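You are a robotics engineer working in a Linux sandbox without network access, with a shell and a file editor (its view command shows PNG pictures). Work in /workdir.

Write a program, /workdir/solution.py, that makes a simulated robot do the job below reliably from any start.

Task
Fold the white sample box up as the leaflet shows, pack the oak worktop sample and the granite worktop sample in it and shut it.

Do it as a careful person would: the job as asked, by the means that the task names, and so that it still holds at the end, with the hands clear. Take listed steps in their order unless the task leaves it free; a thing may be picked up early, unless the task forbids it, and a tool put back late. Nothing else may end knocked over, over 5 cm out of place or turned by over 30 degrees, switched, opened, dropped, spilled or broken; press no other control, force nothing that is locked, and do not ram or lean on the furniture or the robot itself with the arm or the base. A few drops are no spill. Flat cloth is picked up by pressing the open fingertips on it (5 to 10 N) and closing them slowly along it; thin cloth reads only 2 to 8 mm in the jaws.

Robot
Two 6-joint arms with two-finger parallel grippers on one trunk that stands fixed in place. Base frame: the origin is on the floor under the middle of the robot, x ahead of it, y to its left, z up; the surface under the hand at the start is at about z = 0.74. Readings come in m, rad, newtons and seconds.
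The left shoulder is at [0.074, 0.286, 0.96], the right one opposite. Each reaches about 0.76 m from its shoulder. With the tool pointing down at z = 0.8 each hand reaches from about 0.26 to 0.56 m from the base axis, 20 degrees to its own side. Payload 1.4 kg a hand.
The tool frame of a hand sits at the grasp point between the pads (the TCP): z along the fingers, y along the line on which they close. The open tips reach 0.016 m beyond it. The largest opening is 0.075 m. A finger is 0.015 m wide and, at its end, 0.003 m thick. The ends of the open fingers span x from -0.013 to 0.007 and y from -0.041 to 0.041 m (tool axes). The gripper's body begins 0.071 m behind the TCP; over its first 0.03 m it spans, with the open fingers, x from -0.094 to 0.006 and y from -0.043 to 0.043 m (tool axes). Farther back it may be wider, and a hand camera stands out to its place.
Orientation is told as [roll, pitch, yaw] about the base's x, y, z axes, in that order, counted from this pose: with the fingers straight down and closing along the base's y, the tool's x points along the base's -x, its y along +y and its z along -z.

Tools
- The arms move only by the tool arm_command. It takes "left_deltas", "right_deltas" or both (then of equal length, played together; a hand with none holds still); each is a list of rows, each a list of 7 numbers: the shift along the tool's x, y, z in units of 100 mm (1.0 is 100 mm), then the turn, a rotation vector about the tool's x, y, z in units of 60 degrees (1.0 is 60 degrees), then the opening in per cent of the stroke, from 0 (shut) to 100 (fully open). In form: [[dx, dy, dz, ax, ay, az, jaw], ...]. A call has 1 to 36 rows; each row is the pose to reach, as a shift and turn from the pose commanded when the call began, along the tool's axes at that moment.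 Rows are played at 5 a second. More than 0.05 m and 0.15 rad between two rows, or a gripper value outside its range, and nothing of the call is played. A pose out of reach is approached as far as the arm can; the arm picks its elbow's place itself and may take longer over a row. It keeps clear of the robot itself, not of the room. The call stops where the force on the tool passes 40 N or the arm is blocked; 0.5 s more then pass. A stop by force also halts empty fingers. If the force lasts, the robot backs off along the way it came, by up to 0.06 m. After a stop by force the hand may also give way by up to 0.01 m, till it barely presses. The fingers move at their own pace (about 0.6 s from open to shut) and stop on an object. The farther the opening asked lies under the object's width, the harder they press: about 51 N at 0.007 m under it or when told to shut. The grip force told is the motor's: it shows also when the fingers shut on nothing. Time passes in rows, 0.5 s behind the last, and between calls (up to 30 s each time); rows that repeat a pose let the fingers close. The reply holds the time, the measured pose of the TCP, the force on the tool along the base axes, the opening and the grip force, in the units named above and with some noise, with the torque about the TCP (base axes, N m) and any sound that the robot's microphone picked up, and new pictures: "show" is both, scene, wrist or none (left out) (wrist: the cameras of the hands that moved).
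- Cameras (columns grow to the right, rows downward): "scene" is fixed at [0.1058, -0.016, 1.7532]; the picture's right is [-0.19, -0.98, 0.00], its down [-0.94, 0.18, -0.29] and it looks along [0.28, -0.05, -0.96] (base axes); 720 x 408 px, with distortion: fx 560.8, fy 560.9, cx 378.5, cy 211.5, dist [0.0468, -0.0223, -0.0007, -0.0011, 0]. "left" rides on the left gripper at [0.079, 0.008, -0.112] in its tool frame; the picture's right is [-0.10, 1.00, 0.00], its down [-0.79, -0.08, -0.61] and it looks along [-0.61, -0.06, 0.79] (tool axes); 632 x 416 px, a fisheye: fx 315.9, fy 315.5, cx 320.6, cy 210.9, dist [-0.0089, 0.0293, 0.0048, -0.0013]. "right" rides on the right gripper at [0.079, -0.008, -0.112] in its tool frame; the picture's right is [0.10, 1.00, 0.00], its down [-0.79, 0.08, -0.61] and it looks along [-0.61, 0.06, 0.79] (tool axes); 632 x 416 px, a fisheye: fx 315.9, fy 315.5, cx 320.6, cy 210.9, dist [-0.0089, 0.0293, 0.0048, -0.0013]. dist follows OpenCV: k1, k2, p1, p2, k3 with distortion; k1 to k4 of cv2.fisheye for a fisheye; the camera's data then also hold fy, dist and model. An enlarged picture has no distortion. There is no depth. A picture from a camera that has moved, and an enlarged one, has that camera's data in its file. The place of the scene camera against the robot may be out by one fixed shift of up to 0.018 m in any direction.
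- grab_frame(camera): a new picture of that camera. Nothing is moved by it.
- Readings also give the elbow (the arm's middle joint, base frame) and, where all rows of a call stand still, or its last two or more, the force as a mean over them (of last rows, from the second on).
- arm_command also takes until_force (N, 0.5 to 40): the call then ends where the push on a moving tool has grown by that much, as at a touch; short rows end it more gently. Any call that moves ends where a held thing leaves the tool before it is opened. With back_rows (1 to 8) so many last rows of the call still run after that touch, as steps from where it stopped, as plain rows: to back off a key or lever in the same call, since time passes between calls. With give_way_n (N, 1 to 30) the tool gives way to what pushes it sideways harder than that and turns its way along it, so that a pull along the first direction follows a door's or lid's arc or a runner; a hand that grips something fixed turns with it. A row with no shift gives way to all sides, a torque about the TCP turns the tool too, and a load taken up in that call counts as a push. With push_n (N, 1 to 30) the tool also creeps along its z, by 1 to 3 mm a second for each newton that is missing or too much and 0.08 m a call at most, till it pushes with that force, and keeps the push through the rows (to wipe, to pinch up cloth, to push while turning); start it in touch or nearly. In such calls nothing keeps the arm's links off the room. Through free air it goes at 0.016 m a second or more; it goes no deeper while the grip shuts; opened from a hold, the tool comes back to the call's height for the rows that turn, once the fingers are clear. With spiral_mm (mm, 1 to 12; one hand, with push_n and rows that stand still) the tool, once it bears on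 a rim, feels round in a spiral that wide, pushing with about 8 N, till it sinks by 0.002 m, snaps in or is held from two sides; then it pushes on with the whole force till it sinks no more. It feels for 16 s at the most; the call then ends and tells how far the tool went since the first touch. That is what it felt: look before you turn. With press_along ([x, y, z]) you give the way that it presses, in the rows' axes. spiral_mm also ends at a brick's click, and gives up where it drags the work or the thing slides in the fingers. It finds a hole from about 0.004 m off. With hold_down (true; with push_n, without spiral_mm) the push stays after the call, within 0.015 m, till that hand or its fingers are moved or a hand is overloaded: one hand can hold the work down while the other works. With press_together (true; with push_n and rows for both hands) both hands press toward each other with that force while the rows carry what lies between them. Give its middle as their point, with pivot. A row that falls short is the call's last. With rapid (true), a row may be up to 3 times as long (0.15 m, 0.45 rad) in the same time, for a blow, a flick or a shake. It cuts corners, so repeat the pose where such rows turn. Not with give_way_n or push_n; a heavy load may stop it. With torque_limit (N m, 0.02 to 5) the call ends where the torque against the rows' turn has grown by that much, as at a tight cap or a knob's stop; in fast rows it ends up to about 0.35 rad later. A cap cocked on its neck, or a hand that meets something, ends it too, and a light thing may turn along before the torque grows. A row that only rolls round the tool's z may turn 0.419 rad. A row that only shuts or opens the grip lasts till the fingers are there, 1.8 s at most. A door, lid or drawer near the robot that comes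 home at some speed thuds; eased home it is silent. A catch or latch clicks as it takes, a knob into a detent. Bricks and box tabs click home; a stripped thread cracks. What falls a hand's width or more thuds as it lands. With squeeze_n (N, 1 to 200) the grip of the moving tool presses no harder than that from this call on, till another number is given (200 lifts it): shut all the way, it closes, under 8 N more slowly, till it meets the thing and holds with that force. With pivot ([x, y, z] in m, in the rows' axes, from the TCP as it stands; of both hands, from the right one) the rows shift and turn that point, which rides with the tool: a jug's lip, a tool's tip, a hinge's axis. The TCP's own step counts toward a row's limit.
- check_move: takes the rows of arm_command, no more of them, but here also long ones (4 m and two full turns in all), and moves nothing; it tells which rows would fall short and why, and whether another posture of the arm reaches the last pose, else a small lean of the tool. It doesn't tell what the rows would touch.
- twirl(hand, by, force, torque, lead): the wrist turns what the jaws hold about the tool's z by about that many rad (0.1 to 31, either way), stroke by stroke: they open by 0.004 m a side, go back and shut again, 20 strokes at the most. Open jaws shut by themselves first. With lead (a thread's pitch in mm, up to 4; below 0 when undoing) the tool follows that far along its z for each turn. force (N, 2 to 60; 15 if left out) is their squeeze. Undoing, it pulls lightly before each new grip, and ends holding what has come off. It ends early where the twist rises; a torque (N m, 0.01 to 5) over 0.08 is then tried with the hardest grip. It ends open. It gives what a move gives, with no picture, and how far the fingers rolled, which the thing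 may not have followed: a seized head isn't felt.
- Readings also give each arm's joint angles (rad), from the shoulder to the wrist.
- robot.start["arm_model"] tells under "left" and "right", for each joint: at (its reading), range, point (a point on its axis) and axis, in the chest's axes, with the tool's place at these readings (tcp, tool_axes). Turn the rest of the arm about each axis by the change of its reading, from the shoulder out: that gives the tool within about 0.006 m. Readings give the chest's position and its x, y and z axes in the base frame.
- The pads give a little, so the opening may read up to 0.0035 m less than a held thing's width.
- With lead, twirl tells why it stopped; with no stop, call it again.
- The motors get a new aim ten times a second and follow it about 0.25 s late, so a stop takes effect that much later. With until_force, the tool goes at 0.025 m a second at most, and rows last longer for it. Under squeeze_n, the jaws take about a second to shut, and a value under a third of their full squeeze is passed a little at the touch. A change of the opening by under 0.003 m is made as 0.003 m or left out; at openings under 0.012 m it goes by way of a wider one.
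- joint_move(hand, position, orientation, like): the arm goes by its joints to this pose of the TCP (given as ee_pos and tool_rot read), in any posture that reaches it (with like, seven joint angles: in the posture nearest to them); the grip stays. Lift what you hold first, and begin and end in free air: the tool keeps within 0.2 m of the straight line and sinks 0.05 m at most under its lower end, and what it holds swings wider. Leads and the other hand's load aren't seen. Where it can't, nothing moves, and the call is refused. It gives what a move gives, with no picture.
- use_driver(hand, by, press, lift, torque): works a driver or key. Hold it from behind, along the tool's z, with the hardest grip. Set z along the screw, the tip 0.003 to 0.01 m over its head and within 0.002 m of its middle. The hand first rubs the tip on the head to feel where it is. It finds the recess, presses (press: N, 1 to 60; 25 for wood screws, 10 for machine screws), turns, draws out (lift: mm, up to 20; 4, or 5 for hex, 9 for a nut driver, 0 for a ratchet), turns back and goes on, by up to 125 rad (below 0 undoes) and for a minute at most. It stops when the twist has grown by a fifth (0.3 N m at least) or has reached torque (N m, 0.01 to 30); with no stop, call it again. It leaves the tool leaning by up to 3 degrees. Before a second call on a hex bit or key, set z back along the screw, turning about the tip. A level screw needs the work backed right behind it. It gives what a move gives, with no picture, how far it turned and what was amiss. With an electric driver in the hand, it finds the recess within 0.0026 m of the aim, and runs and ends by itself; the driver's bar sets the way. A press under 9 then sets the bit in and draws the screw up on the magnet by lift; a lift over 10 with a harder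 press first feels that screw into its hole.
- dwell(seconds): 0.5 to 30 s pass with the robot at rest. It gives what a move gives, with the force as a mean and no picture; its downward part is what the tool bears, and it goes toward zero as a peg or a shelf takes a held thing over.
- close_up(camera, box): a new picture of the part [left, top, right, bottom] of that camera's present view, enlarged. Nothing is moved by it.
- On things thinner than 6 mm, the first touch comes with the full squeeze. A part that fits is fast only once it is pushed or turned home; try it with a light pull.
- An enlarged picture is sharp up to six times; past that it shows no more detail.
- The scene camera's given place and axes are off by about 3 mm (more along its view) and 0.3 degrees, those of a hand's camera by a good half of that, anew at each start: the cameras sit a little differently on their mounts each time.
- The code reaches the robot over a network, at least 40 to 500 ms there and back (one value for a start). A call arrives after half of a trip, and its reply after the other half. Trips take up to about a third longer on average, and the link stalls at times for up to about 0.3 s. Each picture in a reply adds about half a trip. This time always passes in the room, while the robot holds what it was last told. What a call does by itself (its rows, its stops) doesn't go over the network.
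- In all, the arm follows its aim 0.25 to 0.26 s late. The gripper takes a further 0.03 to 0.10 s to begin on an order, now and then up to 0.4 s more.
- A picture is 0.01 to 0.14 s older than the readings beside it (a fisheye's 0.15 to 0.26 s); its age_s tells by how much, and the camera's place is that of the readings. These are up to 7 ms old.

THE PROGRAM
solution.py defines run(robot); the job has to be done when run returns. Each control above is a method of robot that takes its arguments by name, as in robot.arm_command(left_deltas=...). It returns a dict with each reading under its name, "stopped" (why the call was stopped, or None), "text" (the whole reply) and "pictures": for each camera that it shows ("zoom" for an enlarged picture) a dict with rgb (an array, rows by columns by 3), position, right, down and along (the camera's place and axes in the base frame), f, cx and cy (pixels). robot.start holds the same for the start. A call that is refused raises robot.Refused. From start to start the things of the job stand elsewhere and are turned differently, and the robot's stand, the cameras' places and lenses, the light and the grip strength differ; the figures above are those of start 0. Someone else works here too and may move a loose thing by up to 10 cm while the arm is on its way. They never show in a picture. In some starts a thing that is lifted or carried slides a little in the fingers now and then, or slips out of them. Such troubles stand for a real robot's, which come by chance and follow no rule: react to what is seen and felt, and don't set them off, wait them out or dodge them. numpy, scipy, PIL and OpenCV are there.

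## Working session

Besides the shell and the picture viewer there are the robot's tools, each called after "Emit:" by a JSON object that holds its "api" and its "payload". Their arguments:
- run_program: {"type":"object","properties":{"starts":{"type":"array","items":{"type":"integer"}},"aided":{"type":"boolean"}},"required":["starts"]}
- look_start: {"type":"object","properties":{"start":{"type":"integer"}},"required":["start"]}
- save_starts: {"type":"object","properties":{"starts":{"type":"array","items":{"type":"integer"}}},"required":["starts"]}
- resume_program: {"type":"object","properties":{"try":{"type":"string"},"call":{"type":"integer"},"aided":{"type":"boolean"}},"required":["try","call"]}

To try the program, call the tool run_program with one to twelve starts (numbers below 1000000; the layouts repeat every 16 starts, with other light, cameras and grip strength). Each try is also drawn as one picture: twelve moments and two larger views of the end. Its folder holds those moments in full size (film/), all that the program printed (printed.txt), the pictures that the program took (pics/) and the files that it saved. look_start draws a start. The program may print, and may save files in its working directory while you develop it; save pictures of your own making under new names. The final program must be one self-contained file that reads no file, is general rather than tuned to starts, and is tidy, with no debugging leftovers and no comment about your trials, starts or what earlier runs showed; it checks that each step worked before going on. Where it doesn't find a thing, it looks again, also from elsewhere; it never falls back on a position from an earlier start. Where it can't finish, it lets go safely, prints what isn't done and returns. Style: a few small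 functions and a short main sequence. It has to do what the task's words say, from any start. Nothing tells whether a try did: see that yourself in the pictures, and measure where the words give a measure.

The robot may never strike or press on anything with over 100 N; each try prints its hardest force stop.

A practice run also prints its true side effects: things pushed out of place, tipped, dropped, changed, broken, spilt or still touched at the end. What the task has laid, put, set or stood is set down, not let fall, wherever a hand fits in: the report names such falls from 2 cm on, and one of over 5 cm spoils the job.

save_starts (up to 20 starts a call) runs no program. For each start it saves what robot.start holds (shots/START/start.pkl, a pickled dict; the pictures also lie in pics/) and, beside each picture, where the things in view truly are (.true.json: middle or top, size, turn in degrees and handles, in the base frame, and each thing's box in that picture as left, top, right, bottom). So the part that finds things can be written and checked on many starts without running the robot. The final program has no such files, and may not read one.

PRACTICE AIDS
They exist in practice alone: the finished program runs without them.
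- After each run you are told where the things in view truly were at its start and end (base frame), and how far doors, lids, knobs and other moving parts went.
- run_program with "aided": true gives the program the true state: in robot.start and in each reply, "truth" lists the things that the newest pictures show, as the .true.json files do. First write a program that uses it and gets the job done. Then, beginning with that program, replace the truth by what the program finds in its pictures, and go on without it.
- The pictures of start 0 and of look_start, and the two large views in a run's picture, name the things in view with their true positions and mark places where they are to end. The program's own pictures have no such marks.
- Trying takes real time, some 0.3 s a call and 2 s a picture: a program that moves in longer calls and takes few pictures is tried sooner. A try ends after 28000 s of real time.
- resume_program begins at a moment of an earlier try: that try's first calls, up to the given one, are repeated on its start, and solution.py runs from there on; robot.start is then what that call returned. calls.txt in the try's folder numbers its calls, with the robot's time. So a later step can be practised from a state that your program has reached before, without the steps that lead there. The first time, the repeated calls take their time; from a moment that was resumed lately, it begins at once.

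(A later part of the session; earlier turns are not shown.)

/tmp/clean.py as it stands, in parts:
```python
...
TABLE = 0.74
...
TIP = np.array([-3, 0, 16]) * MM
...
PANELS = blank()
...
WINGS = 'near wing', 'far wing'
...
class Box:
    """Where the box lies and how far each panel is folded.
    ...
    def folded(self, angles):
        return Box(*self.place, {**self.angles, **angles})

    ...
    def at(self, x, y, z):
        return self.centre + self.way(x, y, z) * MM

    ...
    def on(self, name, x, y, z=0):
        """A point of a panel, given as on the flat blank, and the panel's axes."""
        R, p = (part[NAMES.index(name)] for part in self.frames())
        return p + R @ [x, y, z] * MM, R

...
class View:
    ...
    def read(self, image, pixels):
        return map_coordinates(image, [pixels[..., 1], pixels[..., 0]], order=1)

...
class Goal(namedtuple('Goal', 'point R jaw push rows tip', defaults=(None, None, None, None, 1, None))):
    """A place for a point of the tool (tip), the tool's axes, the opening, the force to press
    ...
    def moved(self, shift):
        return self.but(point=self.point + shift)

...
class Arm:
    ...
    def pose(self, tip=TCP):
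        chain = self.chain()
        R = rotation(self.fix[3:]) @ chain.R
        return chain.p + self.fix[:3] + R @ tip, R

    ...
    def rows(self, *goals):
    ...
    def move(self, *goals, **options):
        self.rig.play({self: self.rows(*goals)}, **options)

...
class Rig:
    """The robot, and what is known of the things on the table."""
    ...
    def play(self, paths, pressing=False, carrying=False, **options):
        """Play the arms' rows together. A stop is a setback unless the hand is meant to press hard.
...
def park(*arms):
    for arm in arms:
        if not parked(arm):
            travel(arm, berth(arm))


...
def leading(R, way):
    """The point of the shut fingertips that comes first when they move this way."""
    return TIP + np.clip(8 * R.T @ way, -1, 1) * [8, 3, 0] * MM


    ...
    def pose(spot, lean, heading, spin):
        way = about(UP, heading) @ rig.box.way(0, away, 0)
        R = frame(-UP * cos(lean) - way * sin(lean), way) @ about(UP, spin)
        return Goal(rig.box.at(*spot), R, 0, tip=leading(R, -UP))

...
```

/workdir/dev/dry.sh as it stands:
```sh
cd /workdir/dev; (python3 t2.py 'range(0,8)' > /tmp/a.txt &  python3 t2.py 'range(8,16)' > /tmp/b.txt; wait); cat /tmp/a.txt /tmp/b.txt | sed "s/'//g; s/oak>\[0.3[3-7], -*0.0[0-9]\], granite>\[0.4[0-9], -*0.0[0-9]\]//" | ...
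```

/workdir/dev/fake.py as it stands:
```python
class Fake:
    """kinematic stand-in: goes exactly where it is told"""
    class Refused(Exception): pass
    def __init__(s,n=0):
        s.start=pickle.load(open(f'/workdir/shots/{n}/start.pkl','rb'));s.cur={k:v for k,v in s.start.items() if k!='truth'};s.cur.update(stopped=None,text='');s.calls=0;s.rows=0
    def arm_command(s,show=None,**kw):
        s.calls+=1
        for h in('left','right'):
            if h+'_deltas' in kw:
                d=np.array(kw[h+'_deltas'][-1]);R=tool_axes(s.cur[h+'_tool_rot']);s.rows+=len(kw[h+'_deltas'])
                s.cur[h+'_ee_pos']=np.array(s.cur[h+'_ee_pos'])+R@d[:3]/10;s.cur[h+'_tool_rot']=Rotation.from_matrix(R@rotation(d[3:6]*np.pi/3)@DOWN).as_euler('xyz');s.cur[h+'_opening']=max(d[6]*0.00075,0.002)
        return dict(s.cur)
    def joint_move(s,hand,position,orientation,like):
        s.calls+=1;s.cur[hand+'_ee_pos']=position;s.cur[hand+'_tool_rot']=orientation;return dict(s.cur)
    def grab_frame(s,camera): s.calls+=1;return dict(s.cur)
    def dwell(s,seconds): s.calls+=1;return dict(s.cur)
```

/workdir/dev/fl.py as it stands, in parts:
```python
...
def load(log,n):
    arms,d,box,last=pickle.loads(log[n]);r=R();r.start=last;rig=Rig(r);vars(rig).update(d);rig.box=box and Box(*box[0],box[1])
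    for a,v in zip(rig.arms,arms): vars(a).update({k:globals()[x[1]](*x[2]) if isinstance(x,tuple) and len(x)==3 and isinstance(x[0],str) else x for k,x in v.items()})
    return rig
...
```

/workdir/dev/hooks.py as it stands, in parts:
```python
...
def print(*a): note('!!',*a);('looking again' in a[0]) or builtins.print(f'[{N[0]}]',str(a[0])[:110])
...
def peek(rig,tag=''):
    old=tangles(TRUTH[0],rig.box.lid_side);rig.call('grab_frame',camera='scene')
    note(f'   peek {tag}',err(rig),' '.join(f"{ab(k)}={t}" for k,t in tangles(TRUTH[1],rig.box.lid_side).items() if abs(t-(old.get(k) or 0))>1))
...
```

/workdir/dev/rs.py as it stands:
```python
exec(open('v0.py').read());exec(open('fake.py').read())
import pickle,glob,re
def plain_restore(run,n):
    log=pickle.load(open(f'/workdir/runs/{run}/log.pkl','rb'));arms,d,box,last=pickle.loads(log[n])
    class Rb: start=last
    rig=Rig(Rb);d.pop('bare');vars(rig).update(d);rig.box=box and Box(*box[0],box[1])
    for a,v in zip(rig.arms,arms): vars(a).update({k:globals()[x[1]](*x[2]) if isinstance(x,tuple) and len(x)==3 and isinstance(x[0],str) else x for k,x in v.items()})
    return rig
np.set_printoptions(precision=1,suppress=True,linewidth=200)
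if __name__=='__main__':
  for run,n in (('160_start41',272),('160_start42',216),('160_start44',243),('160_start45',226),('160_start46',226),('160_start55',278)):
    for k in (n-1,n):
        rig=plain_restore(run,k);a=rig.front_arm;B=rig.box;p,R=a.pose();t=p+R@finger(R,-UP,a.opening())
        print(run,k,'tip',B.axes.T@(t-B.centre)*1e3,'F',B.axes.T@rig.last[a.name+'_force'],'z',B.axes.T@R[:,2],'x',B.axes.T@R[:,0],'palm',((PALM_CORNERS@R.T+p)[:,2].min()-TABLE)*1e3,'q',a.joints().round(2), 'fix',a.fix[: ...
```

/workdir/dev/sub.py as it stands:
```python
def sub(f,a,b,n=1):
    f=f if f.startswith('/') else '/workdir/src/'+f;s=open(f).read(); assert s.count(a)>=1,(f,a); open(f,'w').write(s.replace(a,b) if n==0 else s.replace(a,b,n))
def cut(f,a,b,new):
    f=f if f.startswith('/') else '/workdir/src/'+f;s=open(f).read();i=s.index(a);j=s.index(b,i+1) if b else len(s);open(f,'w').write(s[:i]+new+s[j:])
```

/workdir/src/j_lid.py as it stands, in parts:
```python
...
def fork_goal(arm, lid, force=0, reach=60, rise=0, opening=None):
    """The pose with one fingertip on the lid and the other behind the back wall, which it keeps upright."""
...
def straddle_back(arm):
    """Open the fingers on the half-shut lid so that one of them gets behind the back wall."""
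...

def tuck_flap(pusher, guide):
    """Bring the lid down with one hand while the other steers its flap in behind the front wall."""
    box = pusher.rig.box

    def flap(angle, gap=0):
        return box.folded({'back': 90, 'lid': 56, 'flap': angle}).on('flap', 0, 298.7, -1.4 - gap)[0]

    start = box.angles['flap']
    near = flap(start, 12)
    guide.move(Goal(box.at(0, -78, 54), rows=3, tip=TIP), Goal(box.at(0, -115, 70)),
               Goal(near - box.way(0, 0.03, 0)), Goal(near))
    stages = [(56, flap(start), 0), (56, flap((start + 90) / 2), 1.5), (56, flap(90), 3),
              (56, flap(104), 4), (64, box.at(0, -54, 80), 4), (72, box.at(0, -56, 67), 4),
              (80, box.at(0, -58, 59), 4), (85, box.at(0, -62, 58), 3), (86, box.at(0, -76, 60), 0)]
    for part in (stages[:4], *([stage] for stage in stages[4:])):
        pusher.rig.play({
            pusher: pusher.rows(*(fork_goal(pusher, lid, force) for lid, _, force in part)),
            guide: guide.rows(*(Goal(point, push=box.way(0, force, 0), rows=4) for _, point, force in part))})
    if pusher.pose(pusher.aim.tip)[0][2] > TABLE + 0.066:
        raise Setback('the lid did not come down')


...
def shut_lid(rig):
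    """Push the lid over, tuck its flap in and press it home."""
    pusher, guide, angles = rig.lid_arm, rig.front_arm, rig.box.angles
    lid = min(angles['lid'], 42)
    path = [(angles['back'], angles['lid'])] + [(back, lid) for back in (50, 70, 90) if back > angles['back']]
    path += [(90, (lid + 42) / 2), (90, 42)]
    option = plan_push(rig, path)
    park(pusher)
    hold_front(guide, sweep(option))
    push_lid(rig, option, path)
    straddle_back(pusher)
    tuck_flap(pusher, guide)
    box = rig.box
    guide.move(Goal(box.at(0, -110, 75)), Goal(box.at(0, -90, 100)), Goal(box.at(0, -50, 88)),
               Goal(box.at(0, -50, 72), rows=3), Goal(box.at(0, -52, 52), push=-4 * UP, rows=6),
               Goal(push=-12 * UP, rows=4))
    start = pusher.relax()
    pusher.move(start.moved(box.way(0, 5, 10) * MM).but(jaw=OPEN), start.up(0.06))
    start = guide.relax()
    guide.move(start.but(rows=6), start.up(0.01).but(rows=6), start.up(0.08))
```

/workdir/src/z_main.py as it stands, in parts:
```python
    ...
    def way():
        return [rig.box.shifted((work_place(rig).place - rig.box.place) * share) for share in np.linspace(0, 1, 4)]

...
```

View /workdir/runs/171_start173/film.png

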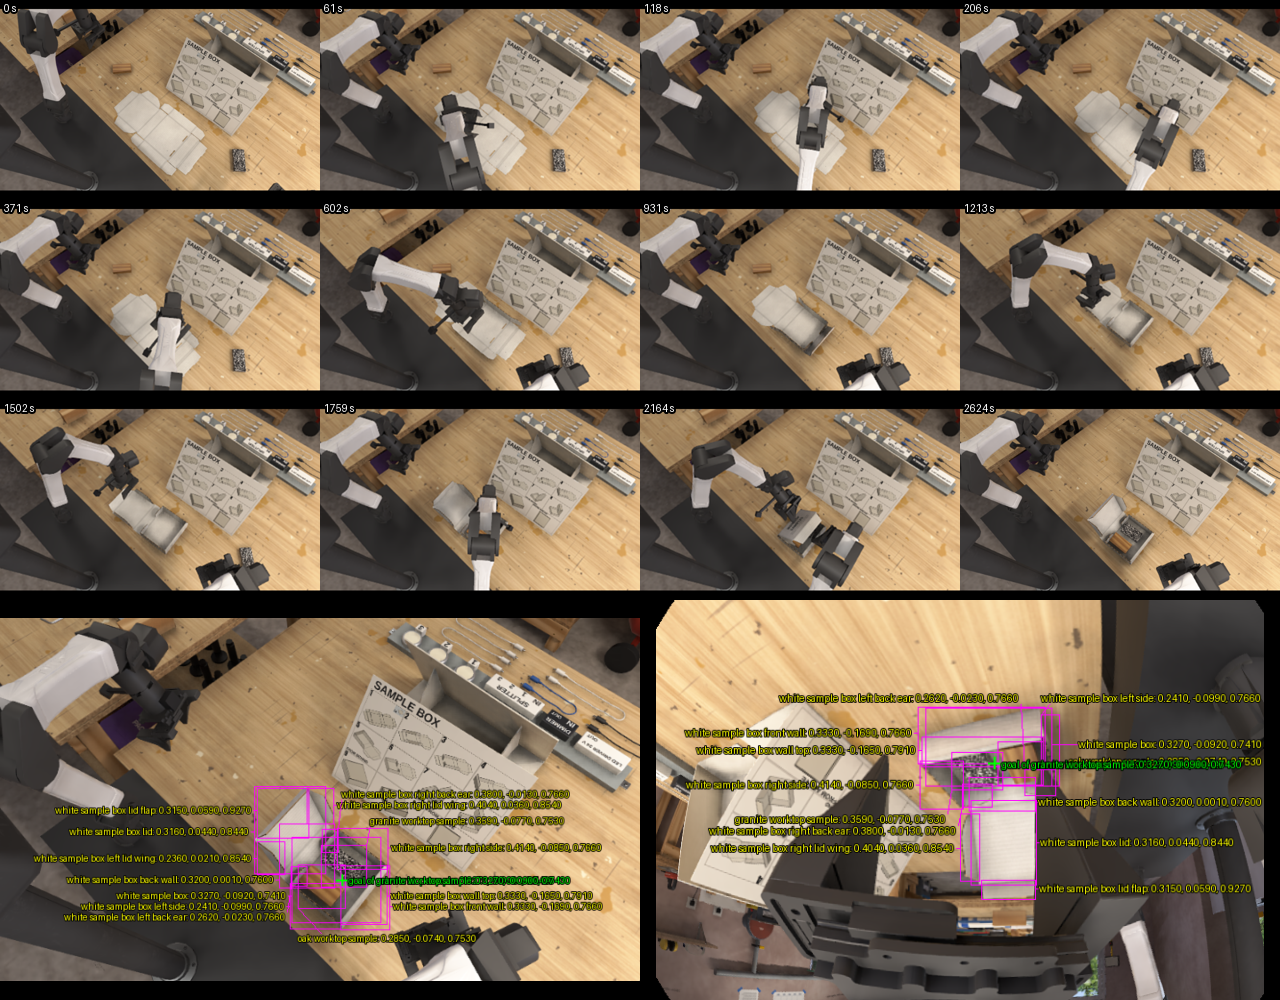

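```bash
cd /workdir/dev; grep -n -A7 "def plain_restore" rs.py | cut -c1-200; grep -E "fw=|nw=|shut the lid" ../runs/164_start64/dbg.txt | sed 's/  */ /g' | cut -c1-90 | tail -9
cat > t1.py <<'E'
import glob,sys
exec(open('rs.py').read().split("if __name__")[0])
import pickle
for d in sorted(glob.glob('../runs/164_start6[48]')+glob.glob('../runs/16[58]_start*')):
    L=pickle.load(open(d+'/log.pkl','rb'));out=[]
    for n in range(380,len(L)):
        arms,dd,box,last=pickle.loads(L[n])
        if not box: continue
        B=Box(*box[0],box[1]);a=arms[B.lid_side<0];g=arms[B.lid_side>0]
        if not a['aim'] or not g['aim']: continue
        aim=Goal(*a['aim'][2]);q=B.axes.T@(aim.point-B.centre)*1e3;gq=B.axes.T@(Goal(*g['aim'][2]).point-B.centre)*1e3
        if abs(q[1]-27.7)<1 and abs(q[2]-85.1)<1 and gq[2]>100 and not(out and n-out[-1][0]<8):
            class Rb: start=last
            rig=Rig(Rb);arm=rig.arms[B.lid_side<0];arm.calibration,arm.fix=a['calibration'],a['fix']
            p=B.axes.T@(arm.pose(aim.tip)[0]-B.centre)*1e3;out.append((n,int(p[1]),int(p[2])))
    print(d[8:],out[:2],end='; ')
E
python3 t1.py 2>&1 | tail -5 | cut -c1-1500
```

```text
3:def plain_restore(run,n):
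4-    log=pickle.load(open(f'/workdir/runs/{run}/log.pkl','rb'));arms,d,box,last=pickle.loads(log[n])
5-    class Rb: start=last
6-    rig=Rig(Rb);d.pop('bare');vars(rig).update(d);rig.box=box and Box(*box[0],box[1])
7-    for a,v in zip(rig.arms,arms): vars(a).update({k:globals()[x[1]](*x[2]) if isinstance(x,tuple) and len(x)==3 and isinstance(x[0],str) else x for k,x in v.items()})
8-    return rig
9-np.set_printoptions(precision=1,suppress=True,linewidth=200)
10-if __name__=='__main__':
[382] see fw=14/13 moved [-6.1 1.8 -0.1] err [-19.8 0.7] -0.7 0.91 0.99
[389] see fw=32/34 moved [-4.1 -1.2 1.4] err [-18.9 0.5] 0.1 0.91 0.99
[396] see fw=62/61 moved [-0.9 1.4 -0.3] err [-20.8 0.7] -0.1 0.96 0.98
[404] see fw=89/88 moved [-1.4 -2.6 1.2] err [-18.6 1.6] 0.2 0.90 0.97
[413] see flap=16/23* fw=82/76* moved [-2.6 2.4 -0.2] err [-22. -0.2] 0.0 0.91 0.96
[525] !! shut the lid: the lid did not come down; looking again
[535] see back=48/50 lid=39/39 flap=74/73 fw=71/41* moved [ 1.9 -20. 0.6] err [-18.6 -4.1]
[542] see fw=70/41* moved [ 0.2 6.3 -2.2] err [-20.3 -4.8] -0.8 0.89 0.52
[564] see back=88/90 lid=90/89 flap=64/91* fw=69/-17* moved [ 1.3 -4.7 0.4] err [-18.9 -5.
164_start64 [(518, 28, 88), (549, 28, 80)]; 164_start68 [(599, 27, 81)]; 165_start80 [(560, 28, 82)]; 165_start81 [(503, 29, 77)]; 165_start82 []; 165_start83 [(477, 27, 83)]; 165_start87 [(531, 28, 79)]; 165_start89 [(586, 27, 80)]; 165_start90 [(484, 28, 80)]; 165_start91 [(471, 27, 82)]; 165_start92 [(537, 28, 80)]; 165_start93 [(466, 28, 84)]; 165_start94 [(535, 28, 80)]; 165_start95 [(463, 28, 83)]; 168_start108 [(510, 28, 82)]; 168_start115 [(505, 27, 82)]; 168_start116 [(489, 26, 81)]; 168_start117 [(493, 27, 82)]; 168_start118 [(550, 28, 82)]; 168_start119 [(522, 28, 82)]; 168_start120 [(451, 27, 79)];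 168_start124 [(508, 28, 80)]; 168_start140 [(506, 28, 79), (538, 29, 75)]; 168_start156 []; 
```

```bash
cd /workdir/dev; cat > t1.py <<'E'
exec(open('sub.py').read())
sub('j_lid.py','''def tuck_flap(pusher, guide):
''','''def steer_wings(pusher, guide):
    """A lid that stays high stands on a splayed wing: ease it up, and lower it again with that wing pushed in."""
    box = pusher.rig.box
    clear, ahead = Goal(box.at(0, -115, 70), tip=TIP), box.way(0, -0.09, 0)

    def wing(name, lid, gap=0):
        sign = PANELS[name].outward[0]
        point, axes = box.folded({'back': 90, 'lid': lid, name: 90}).on(name, 112 * sign, 238, -1.4 - gap)
        return Goal(point, push=2 * axes[:, 2] * (gap == 0), rows=4, tip=leading(guide.aim.R, axes[:, 2]))

    guide.move(Goal(box.at(0, -78, 54), rows=3, tip=TIP), clear)
    for name in sorted(WINGS, key=box.angles.get):
        if pusher.pose(pusher.aim.tip)[0][2] < TABLE + 0.0865:
            return
        pusher.move(fork_goal(pusher, 33))
        guide.move(wing(name, 35, 35).moved(ahead), wing(name, 35, 35), wing(name, 35, 10), wing(name, 35))
        pusher.rig.play({pusher: pusher.rows(*(fork_goal(pusher, lid) for lid in (33, 45, 56))),
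                         guide: guide.rows(*(wing(name, lid) for lid in (35, 45, 56)))})
        guide.move(wing(name, 56, 25), wing(name, 56, 25).moved(ahead), clear)


def tuck_flap(pusher, guide):
''')
sub('j_lid.py','''    guide.move(Goal(box.at(0, -78, 54), rows=3, tip=TIP), Goal(box.at(0, -115, 70)),
               Goal(near - box.way(0, 0.03, 0)), Goal(near))
''','''    guide.move(Goal(near - box.way(0, 0.03, 0)), Goal(near))
''')
sub('j_lid.py','''    straddle_back(pusher)
    tuck_flap''','''    straddle_back(pusher)
    steer_wings(pusher, guide)
    tuck_flap''')
sub('j_lid.py','"""Push the lid over, tuck its flap in and press it home."""','"""Push the lid over, tuck its wings and its flap in and press it home."""')
E
python3 t1.py; grep -B7 '!! shut the lid' ../runs/164_start64/dbg.txt | sed 's/  */ /g' | cut -c1-100
```

```text
[490] oak [416. 376. 90.] err [-16. 1.] 0
[497] see moved [1.9 0.4 0.1] err [-17.7 1.6] -0.5 0.88 0.94
[500] oak [300. -24. 93.] err [-19. 1.] -1
[502] granite [ 332. -436. 15.] err [-17. -3.] 0
[508] see moved [-4.4 1.2 -0.5] err [-22.1 2.8] -1.1 0.89 0.77
[510] granite [376. -28. 96.] err [-18. 3.] 2
[512] align hold r [ 2.5 -4. 0.3] [ 0.8 -0. -1. 0.2 0.1 0.1] err [-19.5 -1.2] -0.7
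[525] !! shut the lid: the lid did not come down; looking again
```

```bash
cd /workdir/dev; cat > h3.py <<'E'
FROM=('164_start64',510);ASSIST=False;WATCH=('steer_wings','straddle_back')
def main(rig):
    peek(rig);shut_lid(rig);peek(rig);park(*rig.arms);peek(rig);print('done')
E
sh mk.sh h3.py; cat mk.sh
```

```text
cat /workdir/src/[a-z]_*.py /workdir/dev/hooks.py /workdir/dev/$1 > /workdir/solution.py
```

Emit:
{"api": "resume_program", "payload": {"try": "164_start64", "call": 510, "aided": true}}

```text
start 64: the program ran to its end; ended at 1876 s after 37 calls; force stops 0; side effects: none; picture: runs/172_start64/film.png
truly, at the start (base frame, m): white sample box middle [0.377, -0.12, 0.741], turned 13.0 degrees; oak worktop sample middle [0.419, 0.227, 0.75], turned -45.0 degrees; white sample box inside top [0.376, -0.118, 0.743], turned 13.0 degrees; granite worktop sample middle [0.349, -0.433, 0.75], turned 15.0 degrees; white sample box left lid wing middle [0.233, 0.052, 0.741], turned to 0.0 degrees (shut 90.0, open 0.0); white sample box lid middle [0.332, 0.072, 0.741], turned to 0.0 degrees (shut 90.0, open 0.0); white sample box left back ear middle [0.246, -0.047, 0.741], turned to 0.0 degrees (shut 90.0, open 0.0); white sample box back wall middle [0.354, -0.021, 0.741], turned to -0.0 degrees (shut 90.0, open 0.0); white sample box lid flap middle [0.311, 0.161, 0.741], turned to 0.0 degrees (shut 90.0, open 0.0); white sample box inner wall middle [0.412, -0.272, 0.741], turned to 0.0 degrees (shut 90.0, open 0.0); white sample box wall top middle [0.406, -0.246, 0.741], turned to -0.0 degrees (shut 90.0, open 0.0); white sample box left front ear middle [0.292, -0.245, 0.741], turned to -0.0 degrees (shut 90.0,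 open 0.0); white sample box front wall middle [0.4, -0.219, 0.741], turned to -0.0 degrees (shut 90.0, open 0.0); white sample box right lid wing middle [0.429, 0.098, 0.741], turned to 0.0 degrees (shut 90.0, open 0.0); white sample box left side middle [0.268, -0.145, 0.741], turned to 0.0 degrees (shut 90.0, open 0.0); white sample box right back ear middle [0.462, 0.004, 0.741], turned to 0.0 degrees (shut 90.0, open 0.0)
truly, at the end (base frame, m): white sample box middle [0.356, -0.036, 0.741], turned 4.0 degrees; oak worktop sample middle [0.319, -0.028, 0.753], turned -86.0 degrees; white sample box inside top [0.356, -0.034, 0.743], turned 4.0 degrees; granite worktop sample middle [0.394, -0.034, 0.753], turned 94.0 degrees; white sample box wall top middle [0.361, -0.109, 0.791], turned to 87.5 degrees (shut 90.0, open 0.0); white sample box left front ear middle [0.304, -0.113, 0.766], turned to 89.6 degrees (shut 90.0, open 0.0); white sample box front wall middle [0.361, -0.112, 0.766], turned to 89.4 degrees (shut 90.0, open 0.0); white sample box inner wall middle [0.361, -0.105, 0.767], turned to 91.7 degrees (shut 90.0, open 0.0); white sample box lid flap middle [0.36, -0.101, 0.764], turned to 84.6 degrees (shut 90.0, open 0.0); white sample box right front ear middle [0.418, -0.105, 0.766], turned to 89.6 degrees (shut 90.0, open 0.0); white sample box left side middle [0.27, -0.041, 0.766], turned to 89.8 degrees (shut 90.0, open 0.0); white sample box left lid wing middle [0.273, -0.036, 0.768], turned to 87.9 degrees (shut 90.0, open 0.0); white sample box back wall middle [0.351, 0.042, 0.766], turned to 87.6 degrees (shut 90.0, open 0.0); white sample box lid middle [0.356, -0.029, 0.787], turned to 95.1 degrees (shut 90.0, open 0.0); white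 sample box left back ear middle [0.292, 0.034, 0.766], turned to 89.4 degrees (shut 90.0, open 0.0); short pine block middle [0.5, 0.68, 0.91], turned -5.0 degrees
truly, parts that move: white sample box left lid wing turns from 90 (shut) to 0 (open) degrees: 0 at the start, 0 to 89.4 on the way, 87.9 at the end; white sample box lid turns from 90 (shut) to 0 (open) degrees: 0 at the start, -1 to 95.1 on the way, 95.1 at the end; white sample box left back ear turns from 90 (shut) to 0 (open) degrees: 0 at the start, -16.9 to 159.3 on the way, 89.4 at the end; white sample box back wall turns from 90 (shut) to 0 (open) degrees: -0 at the start, -2.1 to 90.6 on the way, 87.6 at the end; white sample box lid flap turns from 90 (shut) to 0 (open) degrees: 0 at the start, 0 to 122.9 on the way, 84.6 at the end; white sample box inner wall turns from 90 (shut) to 0 (open) degrees: 0 at the start, 0 to 109.8 on the way, 91.7 at the end; white sample box wall top turns from 90 (shut) to 0 (open) degrees: -0 at the start, -0.1 to 98.3 on the way, 87.5 at the end; white sample box left front ear turns from 90 (shut) to 0 (open) degrees: -0 at the start, -16.8 to 160.5 on the way, 89.6 at the end
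[547] done
```

```bash
cd /workdir; d=$(ls -t runs | head -1); echo $d; cut -c1-190 runs/$d/dbg.txt | grep -v -E "align|plan" | sed 's/  */ /g' | head -40
```

```text
172_start64
[511] peek err [-22.1 2.8] -1.1 top=87.8 nfe=89.6 inner=91.4 front=89.4 flap=56.4 ns=89.9 ffe=89.6 fs=89.1 nbe=88.1 fbe=87.3 back=35.9 nw=87.2
[516] swing
[518] straddle_back l [ -0.4 2.4 131.3] aim [ -0. 1. 115.8] F [-2.5 7.1 8.3] o 18.5
[519] peek err [-19.6 -1.3] -0.7 lid=42.4 fw=64.7 back=90.6
[520] straddle_back l [ 4.5 20.4 111.9] aim [ 0. 27.7 85.1] F [-0.8 4.9 10.3] o 70.6
[521] peek err [-19.6 -1.3] -0.7 lid=43.5 fbe=93.0 nbe=93.4 fw=58.3
[522] straddle_back l [ 3.3 27.6 91.3] aim [ 0. 27.7 85.1] F [-2. 3.5 1.9] o 70.3
[523] peek err [-19.6 -1.3] -0.7 lid=51.0 fw=43.0
[524] steer_wings r [ 2.1 -115.4 71. ] aim [ 0. -115. 70.] F [ 1.2 0.9 -2.5] o 0.0
[525] peek err [-19.6 -1.3] -0.7 
[526] steer_wings l [-1.5 45.8 95.2] aim [ -0. 45.2 101.5] F [ 1. -0.4 1.8] o 70.3
[527] peek err [-19.6 -1.3] -0.7 back=89.5 lid=38.9 nbe=89.6 fbe=89.6 fw=67.8
[528] steer_wings r [ 77.5 -13.1 122. ] aim [ 83.5 -12.2 125.2] F [ 8.2 1. -2.1] o 0.0
[529] peek err [-19.6 -1.3] -0.7 fw=103.8
[530] steer_wings l [-1.5 30.2 82.4] aim [ 0. 27.7 85.1] F [-0.3 2.5 -1.2] o 70.3
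[530] steer_wings r [ 77.1 -34.7 84.7] aim [ 83.5 -33.1 88.4] F [-1.2 -0. 0.7] o 0.0
[531] peek err [-19.6 -0.3] -0.7 fw=106.2 lid=57.0
[532] steer_wings r [ -0.5 -115.6 66.8] aim [ 0. -115. 70.] F [ 3.5 -1.8 -2.8] o 0.0
[533] peek err [-19.6 -0.3] -0.7 fw=86.9
[544] peek err [-19.6 1.7] -0.7 lid=95.1 back=87.6 flap=84.6
[547] peek err [-19.6 1.7] -0.7 
[547] !! done
[547] real 98
```

```bash
cd /workdir/dev; cat > t1.py <<'E'
exec(open('sub.py').read())
sub('j_lid.py','''    """A lid that stays high stands on a splayed wing: ease it up, and lower it again with that wing pushed in."""
''','''    """Where a wing looks splayed or keeps the lid high, ease the lid up and lower it with that wing pushed in."""
''')
sub('j_lid.py','''    for name in sorted(WINGS, key=box.angles.get):
        if pusher.pose(pusher.aim.tip)[0][2] < TABLE + 0.0865:
            return
''','''    for name, least in zip(sorted(WINGS, key=box.angles.get), (79, -90)):
        if box.angles[name] > least and pusher.pose(pusher.aim.tip)[0][2] < TABLE + 0.0865:
            return
''')
E
python3 t1.py; sh mk.sh h1.py; sed -i 's/TABLE + 0.0865:/TABLE + 0.01:/' ../solution.py; sh dry.sh | sed 's/fold_ear:0.7, //; s/\(oak\|granite\)>\[[^]]*\],* *//g' | cut -c1-100; cd ..; cat src/[a-z]_*.py > solution.py; awk 'length>120{print FILENAME": "FNR}' solution.py; python3 -c "import solution; print(solution.run)"; grep -c "truth\|pickle" solution.py
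cd dev; cat > t1.py <<'E'
import glob,pickle
for d in sorted(glob.glob('../runs/16[58]_start*')):
    L=pickle.load(open(d+'/log.pkl','rb'))
    for n in range(380,len(L)):
        arms,dd,box,last=pickle.loads(L[n])
        if len(dd['packed'])==2: print('%d/%d'%(box[1]['near wing'],box[1]['far wing']),end=' ');break
E
sed -i "1i exec(open('rs.py').read().split('if __name__')[0])" t1.py; python3 t1.py 2>&1 | tail -2 | cut -c1-400
```

```text
0 ok [] 368 4281 19
1 ok [plan_stroke:0.8, ] 352 4020 24
2 ok [] 370 4200 20
3 ok [] 344 4076 12
4 ok [plan_stroke:0.8, ] 363 4188 20
5 ok [] 343 4089 23
6 ok [] 345 4068 23
7 ok [] 356 4211 16
8 ok [plan_stroke:0.1, ] 341 4066 15
9 ok [NO plan_stroke, ] 360 4251 19
10 ok [NO plan_stroke, NO plan_stroke, ] 366 4200 25
11 ok [] 365 4210 16
12 ok [] 357 4152 21
13 ok [NO plan_stroke, ] 366 4284 17
14 ok [] 360 4126 14
15 ok [NO plan_carry, drag[ 0.6  0.2 90. ], plan_carry:0.3, ] 349 4083 17
<function run at 0x7f05e81cb2e0>
0
87/86 88/91 86/90 86/89 88/87 83/91 87/91 88/87 92/87 88/88 86/93 86/91 89/90 87/93 85/91 85/85 84/90 88/88 87/92 84/86 
```

```bash
cd /workdir/dev; cp ../src/j_lid.py /tmp/j_lid.keep; sed -i 's/TABLE + 0.0865:/TABLE + 0.01:/' ../src/j_lid.py; sh dry.sh | sed 's/fold_ear:0.7, //; s/\(oak\|granite\)>\[[^]]*\],* *//g' | cut -c1-130; cp /tmp/j_lid.keep ../src/j_lid.py; cd ..; cat src/[a-z]_*.py > solution.py; grep -c "TABLE + 0.0865" solution.py
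```

```text
0 ok [] 376 4407 16
shut the lid: a pose is out of reach; looking again
1 a pose is out of reach [at_work_place, <lambda>, shut_lid, steer_wings, move, rows, command_for] [plan_stroke:0.8, ] 342 3899 23
shut the lid: a pose is out of reach; looking again
2 a pose is out of reach [at_work_place, <lambda>, shut_lid, steer_wings, move, rows, command_for] [] 360 4078 17
3 ok [] 352 4202 23
4 ok [plan_stroke:0.8, ] 371 4314 15
5 ok [] 351 4215 18
6 ok [] 353 4194 20
7 ok [] 364 4337 15
8 ok [plan_stroke:0.1, ] 349 4192 19
9 ok [NO plan_stroke, ] 368 4377 17
10 ok [NO plan_stroke, NO plan_stroke, ] 374 4326 14
11 ok [] 373 4336 14
12 ok [] 365 4278 13
13 ok [NO plan_stroke, ] 374 4410 14
14 ok [] 368 4252 21
15 ok [NO plan_carry, drag[ 0.6  0.2 90. ], plan_carry:0.3, ] 357 4209 22
1
```

Emit:
{"api": "run_program", "payload": {"starts": [176,177,178,179,180,182,184,185,186,188,189,191], "aided": false}}

```text
start 176: the program ran to its end; ended at 1684 s after 524 calls; force stops 0; side effects: none; picture: runs/173_start176/film.png
truly, at the start (base frame, m): white sample box middle [0.377, -0.12, 0.741], turned 13.0 degrees; oak worktop sample middle [0.419, 0.227, 0.75], turned -45.0 degrees; white sample box inside top [0.376, -0.118, 0.743], turned 13.0 degrees; granite worktop sample middle [0.349, -0.433, 0.75], turned 15.0 degrees; white sample box wall top middle [0.406, -0.246, 0.741], turned to -0.0 degrees (shut 90.0, open 0.0); white sample box front wall middle [0.4, -0.219, 0.741], turned to -0.0 degrees (shut 90.0, open 0.0); white sample box left front ear middle [0.292, -0.245, 0.741], turned to -0.0 degrees (shut 90.0, open 0.0); white sample box inner wall middle [0.412, -0.272, 0.741], turned to 0.0 degrees (shut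 90.0, open 0.0); white sample box left lid wing middle [0.233, 0.052, 0.741], turned to 0.0 degrees (shut 90.0, open 0.0); white sample box lid middle [0.332, 0.072, 0.741], turned to 0.0 degrees (shut 90.0, open 0.0); white sample box left side middle [0.268, -0.145, 0.741], turned to 0.0 degrees (shut 90.0, open 0.0); white sample box left back ear middle [0.246, -0.047, 0.741], turned to 0.0 degrees (shut 90.0, open 0.0); white sample box back wall middle [0.354, -0.021, 0.741], turned to -0.0 degrees (shut 90.0, open 0.0); white sample box lid flap middle [0.311, 0.161, 0.741], turned to 0.0 degrees (shut 90.0, open 0.0); white sample box right front ear middle [0.508, -0.194, 0.741], turned to -0.0 degrees (shut 90.0, open 0.0); white sample box right lid wing middle [0.429, 0.098, 0.741], turned to 0.0 degrees (shut 90.0, open 0.0)
truly, at the end (base frame, m): white sample box middle [0.351, -0.045, 0.741], turned 3.0 degrees; white sample box inside top [0.351, -0.044, 0.743], turned 3.0 degrees; white sample box wall top middle [0.354, -0.119, 0.791], turned to 88.1 degrees (shut 90.0, open 0.0); white sample box front wall middle [0.355, -0.122, 0.766], turned to 89.4 degrees (shut 90.0, open 0.0); white sample box inner wall middle [0.354, -0.115, 0.767], turned to 91.1 degrees (shut 90.0, open 0.0); white sample box lid flap middle [0.354, -0.11, 0.764], turned to 84.7 degrees (shut 90.0, open 0.0); white sample box left side middle [0.265, -0.049, 0.766], turned to 89.7 degrees (shut 90.0, open 0.0); white sample box lid middle [0.351, -0.038, 0.787], turned to 95.0 degrees (shut 90.0, open 0.0); white sample box left lid wing middle [0.269, -0.044, 0.768], turned to 89.4 degrees (shut 90.0, open 0.0); short pine block middle [0.5, 0.68, 0.91], turned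 -5.0 degrees; white sample box back wall middle [0.348, 0.032, 0.766], turned to 87.6 degrees (shut 90.0, open 0.0); white sample box right side middle [0.438, -0.041, 0.766], turned to 89.7 degrees (shut 90.0, open 0.0)
truly, parts that move: white sample box wall top turns from 90 (shut) to 0 (open) degrees: -0 at the start, -0 to 98.4 on the way, 88.1 at the end; white sample box front wall turns from 90 (shut) to 0 (open) degrees: -0 at the start, -0 to 90.6 on the way, 89.4 at the end; white sample box left front ear turns from 90 (shut) to 0 (open) degrees: -0 at the start, -16.3 to 160.3 on the way, 89.6 at the end; white sample box inner wall turns from 90 (shut) to 0 (open) degrees: 0 at the start, 0 to 108.6 on the way, 91.1 at the end; white sample box left lid wing turns from 90 (shut) to 0 (open) degrees: 0 at the start, 0 to 90.8 on the way, 89.4 at the end; white sample box lid turns from 90 (shut) to 0 (open) degrees: 0 at the start, -1.2 to 95 on the way, 95 at the end; white sample box left side turns from 90 (shut) to 0 (open) degrees: 0 at the start, 0 to 141.1 on the way, 89.7 at the end; white sample box left back ear turns from 90 (shut) to 0 (open) degrees: 0 at the start, -16.6 to 159.1 on the way, 89.6 at the end
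raise the back wall: stopped in row 17 (left hand): the arm was blocked; the commanded pose is now the measured one; looking again
The box is folded, packed and shut.

start 177: the program ran to its end; ended at 1543 s after 493 calls; force stops 0; side effects: none; picture: runs/173_start177/film.png
truly, at the start (base frame, m): white sample box middle [0.524, 0.003, 0.741], turned 29.0 degrees; oak worktop sample middle [0.46, 0.45, 0.75], turned 71.0 degrees; white sample box inside top [0.523, 0.004, 0.743], turned 29.0 degrees; granite worktop sample middle [0.559, -0.318, 0.75], turned 174.0 degrees; white sample box lid flap middle [0.385, 0.256, 0.741], turned to 0.0 degrees (shut 90.0, open 0.0); white sample box right lid wing middle [0.516, 0.227, 0.741], turned to 0.0 degrees (shut 90.0, open 0.0); white sample box lid middle [0.429, 0.176, 0.741], turned to -0.0 degrees (shut 90.0, open 0.0); white sample box left front ear middle [0.476, -0.141, 0.741], turned to -0.0 degrees (shut 90.0, open 0.0); short pine block middle [0.65, 0.83, 0.91], turned -5.0 degrees
truly, at the end (base frame, m): white sample box inside top [0.43, -0.034, 0.743], turned 4.0 degrees; white sample box wall top middle [0.436, -0.109, 0.79], turned to 90.8 degrees (shut 90.0, open 0.0); white sample box front wall middle [0.436, -0.112, 0.766], turned to 89.4 degrees (shut 90.0, open 0.0); white sample box inner wall middle [0.435, -0.105, 0.766], turned to 88.3 degrees (shut 90.0, open 0.0); white sample box left side middle [0.344, -0.042, 0.766], turned to 89.7 degrees (shut 90.0, open 0.0); white sample box left lid wing middle [0.348, -0.037, 0.768], turned to 89.7 degrees (shut 90.0, open 0.0); white sample box back wall middle [0.424, 0.042, 0.766], turned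 to 87.6 degrees (shut 90.0, open 0.0); white sample box lid middle [0.43, -0.029, 0.787], turned to 95.1 degrees (shut 90.0, open 0.0)
truly, parts that move: white sample box lid flap turns from 90 (shut) to 0 (open) degrees: 0 at the start, 0 to 126.6 on the way, 84.6 at the end; white sample box right lid wing turns from 90 (shut) to 0 (open) degrees: 0 at the start, 0 to 89.3 on the way, 89 at the end; white sample box lid turns from 90 (shut) to 0 (open) degrees: -0 at the start, -0.5 to 95.1 on the way, 95.1 at the end; white sample box left front ear turns from 90 (shut) to 0 (open) degrees: -0 at the start, -19.1 to 160.5 on the way, 89.6 at the end; white sample box left lid wing turns from 90 (shut) to 0 (open) degrees: 0 at the start, 0 to 91.2 on the way, 89.7 at the end; white sample box back wall turns from 90 (shut) to 0 (open) degrees: -0 at the start, -1.3 to 90.5 on the way, 87.6 at the end; white sample box left back ear turns from 90 (shut) to 0 (open) degrees: 0 at the start, -19.2 to 160.2 on the way, 89.5 at the end; white sample box right back ear turns from 90 (shut) to 0 (open) degrees: 0 at the start, -9.8 to 160 on the way, 89.5 at the end
fold the near side up: stopped in row 14 (left hand): the arm was blocked (hand on something outside); the commanded pose is now the measured one; looking again
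fold the near side up: stopped in row 14 (left hand): the arm was blocked (hand on something outside); the commanded pose is now the measured one; looking again
fold the near side up: stopped in row 14 (left hand): the arm was blocked (hand on something outside); the commanded pose is now the measured one; looking again
The box is folded, packed and shut.

start 178: the program ran to its end; ended at 1874 s after 563 calls; force stops 0; side effects: none; picture: runs/173_start178/film.png
truly, at the start (base frame, m): white sample box middle [0.482, 0.075, 0.741], turned 16.0 degrees; oak worktop sample middle [0.487, 0.423, 0.75], turned 6.0 degrees; white sample box inside top [0.482, 0.077, 0.743], turned 16.0 degrees; granite worktop sample middle [0.509, -0.257, 0.75], turned 95.0 degrees; white sample box left front ear middle [0.405, -0.054, 0.741], turned to -0.0 degrees (shut 90.0, open 0.0); white sample box left side middle [0.376, 0.044, 0.741], turned to 0.0 degrees (shut 90.0, open 0.0); white sample box front wall middle [0.511, -0.022, 0.741], turned to -0.0 degrees (shut 90.0, open 0.0); white sample box wall top middle [0.519, -0.048, 0.741], turned to -0.0 degrees (shut 90.0, open 0.0); white sample box inner wall middle [0.527, -0.075, 0.741], turned to 0.0 degrees (shut 90.0, open 0.0); white sample box left back ear middle [0.347, 0.141, 0.741], turned to 0.0 degrees (shut 90.0, open 0.0); white sample box lid flap middle [0.4, 0.352, 0.741], turned to 0.0 degrees (shut 90.0, open 0.0); white sample box back wall middle [0.454, 0.173, 0.741], turned to -0.0 degrees (shut 90.0, open 0.0); white sample box left lid wing middle [0.329, 0.239, 0.741], turned to 0.0 degrees (shut 90.0, open 0.0); white sample box lid middle [0.426, 0.265,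 0.741], turned to 0.0 degrees (shut 90.0, open 0.0); white sample box right front ear middle [0.618, 0.009, 0.741], turned to -0.0 degrees (shut 90.0, open 0.0); white sample box right side middle [0.589, 0.107, 0.741], turned to 0.0 degrees (shut 90.0, open 0.0)
truly, at the end (base frame, m): white sample box inside top [0.398, -0.056, 0.743], turned -1.0 degrees; white sample box wall top middle [0.396, -0.131, 0.79], turned to 92.5 degrees (shut 90.0, open 0.0); white sample box front wall middle [0.396, -0.134, 0.766], turned to 89.4 degrees (shut 90.0, open 0.0); white sample box inner wall middle [0.396, -0.127, 0.766], turned to 86.7 degrees (shut 90.0, open 0.0); white sample box lid flap middle [0.396, -0.123, 0.764], turned to 84.6 degrees (shut 90.0, open 0.0); white sample box left side middle [0.311, -0.056, 0.766], turned to 89.7 degrees (shut 90.0, open 0.0); white sample box left lid wing middle [0.316, -0.051, 0.768], turned to 88.9 degrees (shut 90.0, open 0.0); white sample box lid middle [0.398, -0.051, 0.787], turned to 95.1 degrees (shut 90.0, open 0.0); white sample box back wall middle [0.4, 0.02, 0.766], turned to 87.6 degrees (shut 90.0, open 0.0); white sample box right side middle [0.484, -0.06, 0.766], turned to 89.7 degrees (shut 90.0, open 0.0)
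truly, parts that move: white sample box left front ear turns from 90 (shut) to 0 (open) degrees: -0 at the start, -30.1 to 161.3 on the way, 89.6 at the end; white sample box left side turns from 90 (shut) to 0 (open) degrees: 0 at the start, 0 to 143.5 on the way, 89.7 at the end; white sample box front wall turns from 90 (shut) to 0 (open) degrees: -0 at the start, -0 to 90.5 on the way, 89.4 at the end; white sample box wall top turns from 90 (shut) to 0 (open) degrees: -0 at the start, -0 to 98.1 on the way, 92.5 at the end; white sample box inner wall turns from 90 (shut) to 0 (open) degrees: 0 at the start, 0 to 110.2 on the way, 86.7 at the end; white sample box left back ear turns from 90 (shut) to 0 (open) degrees: 0 at the start, -30.3 to 161.3 on the way, 89.5 at the end; white sample box lid flap turns from 90 (shut) to 0 (open) degrees: 0 at the start, -0.1 to 129.2 on the way, 84.6 at the end; white sample box back wall turns from 90 (shut) to 0 (open) degrees: -0 at the start, -1.9 to 90.5 on the way, 87.6 at the end
The box is folded, packed and shut.

start 179: the program ran to its end; ended at 1707 s after 537 calls; force stops 0; side effects: none; picture: runs/173_start179/film.png
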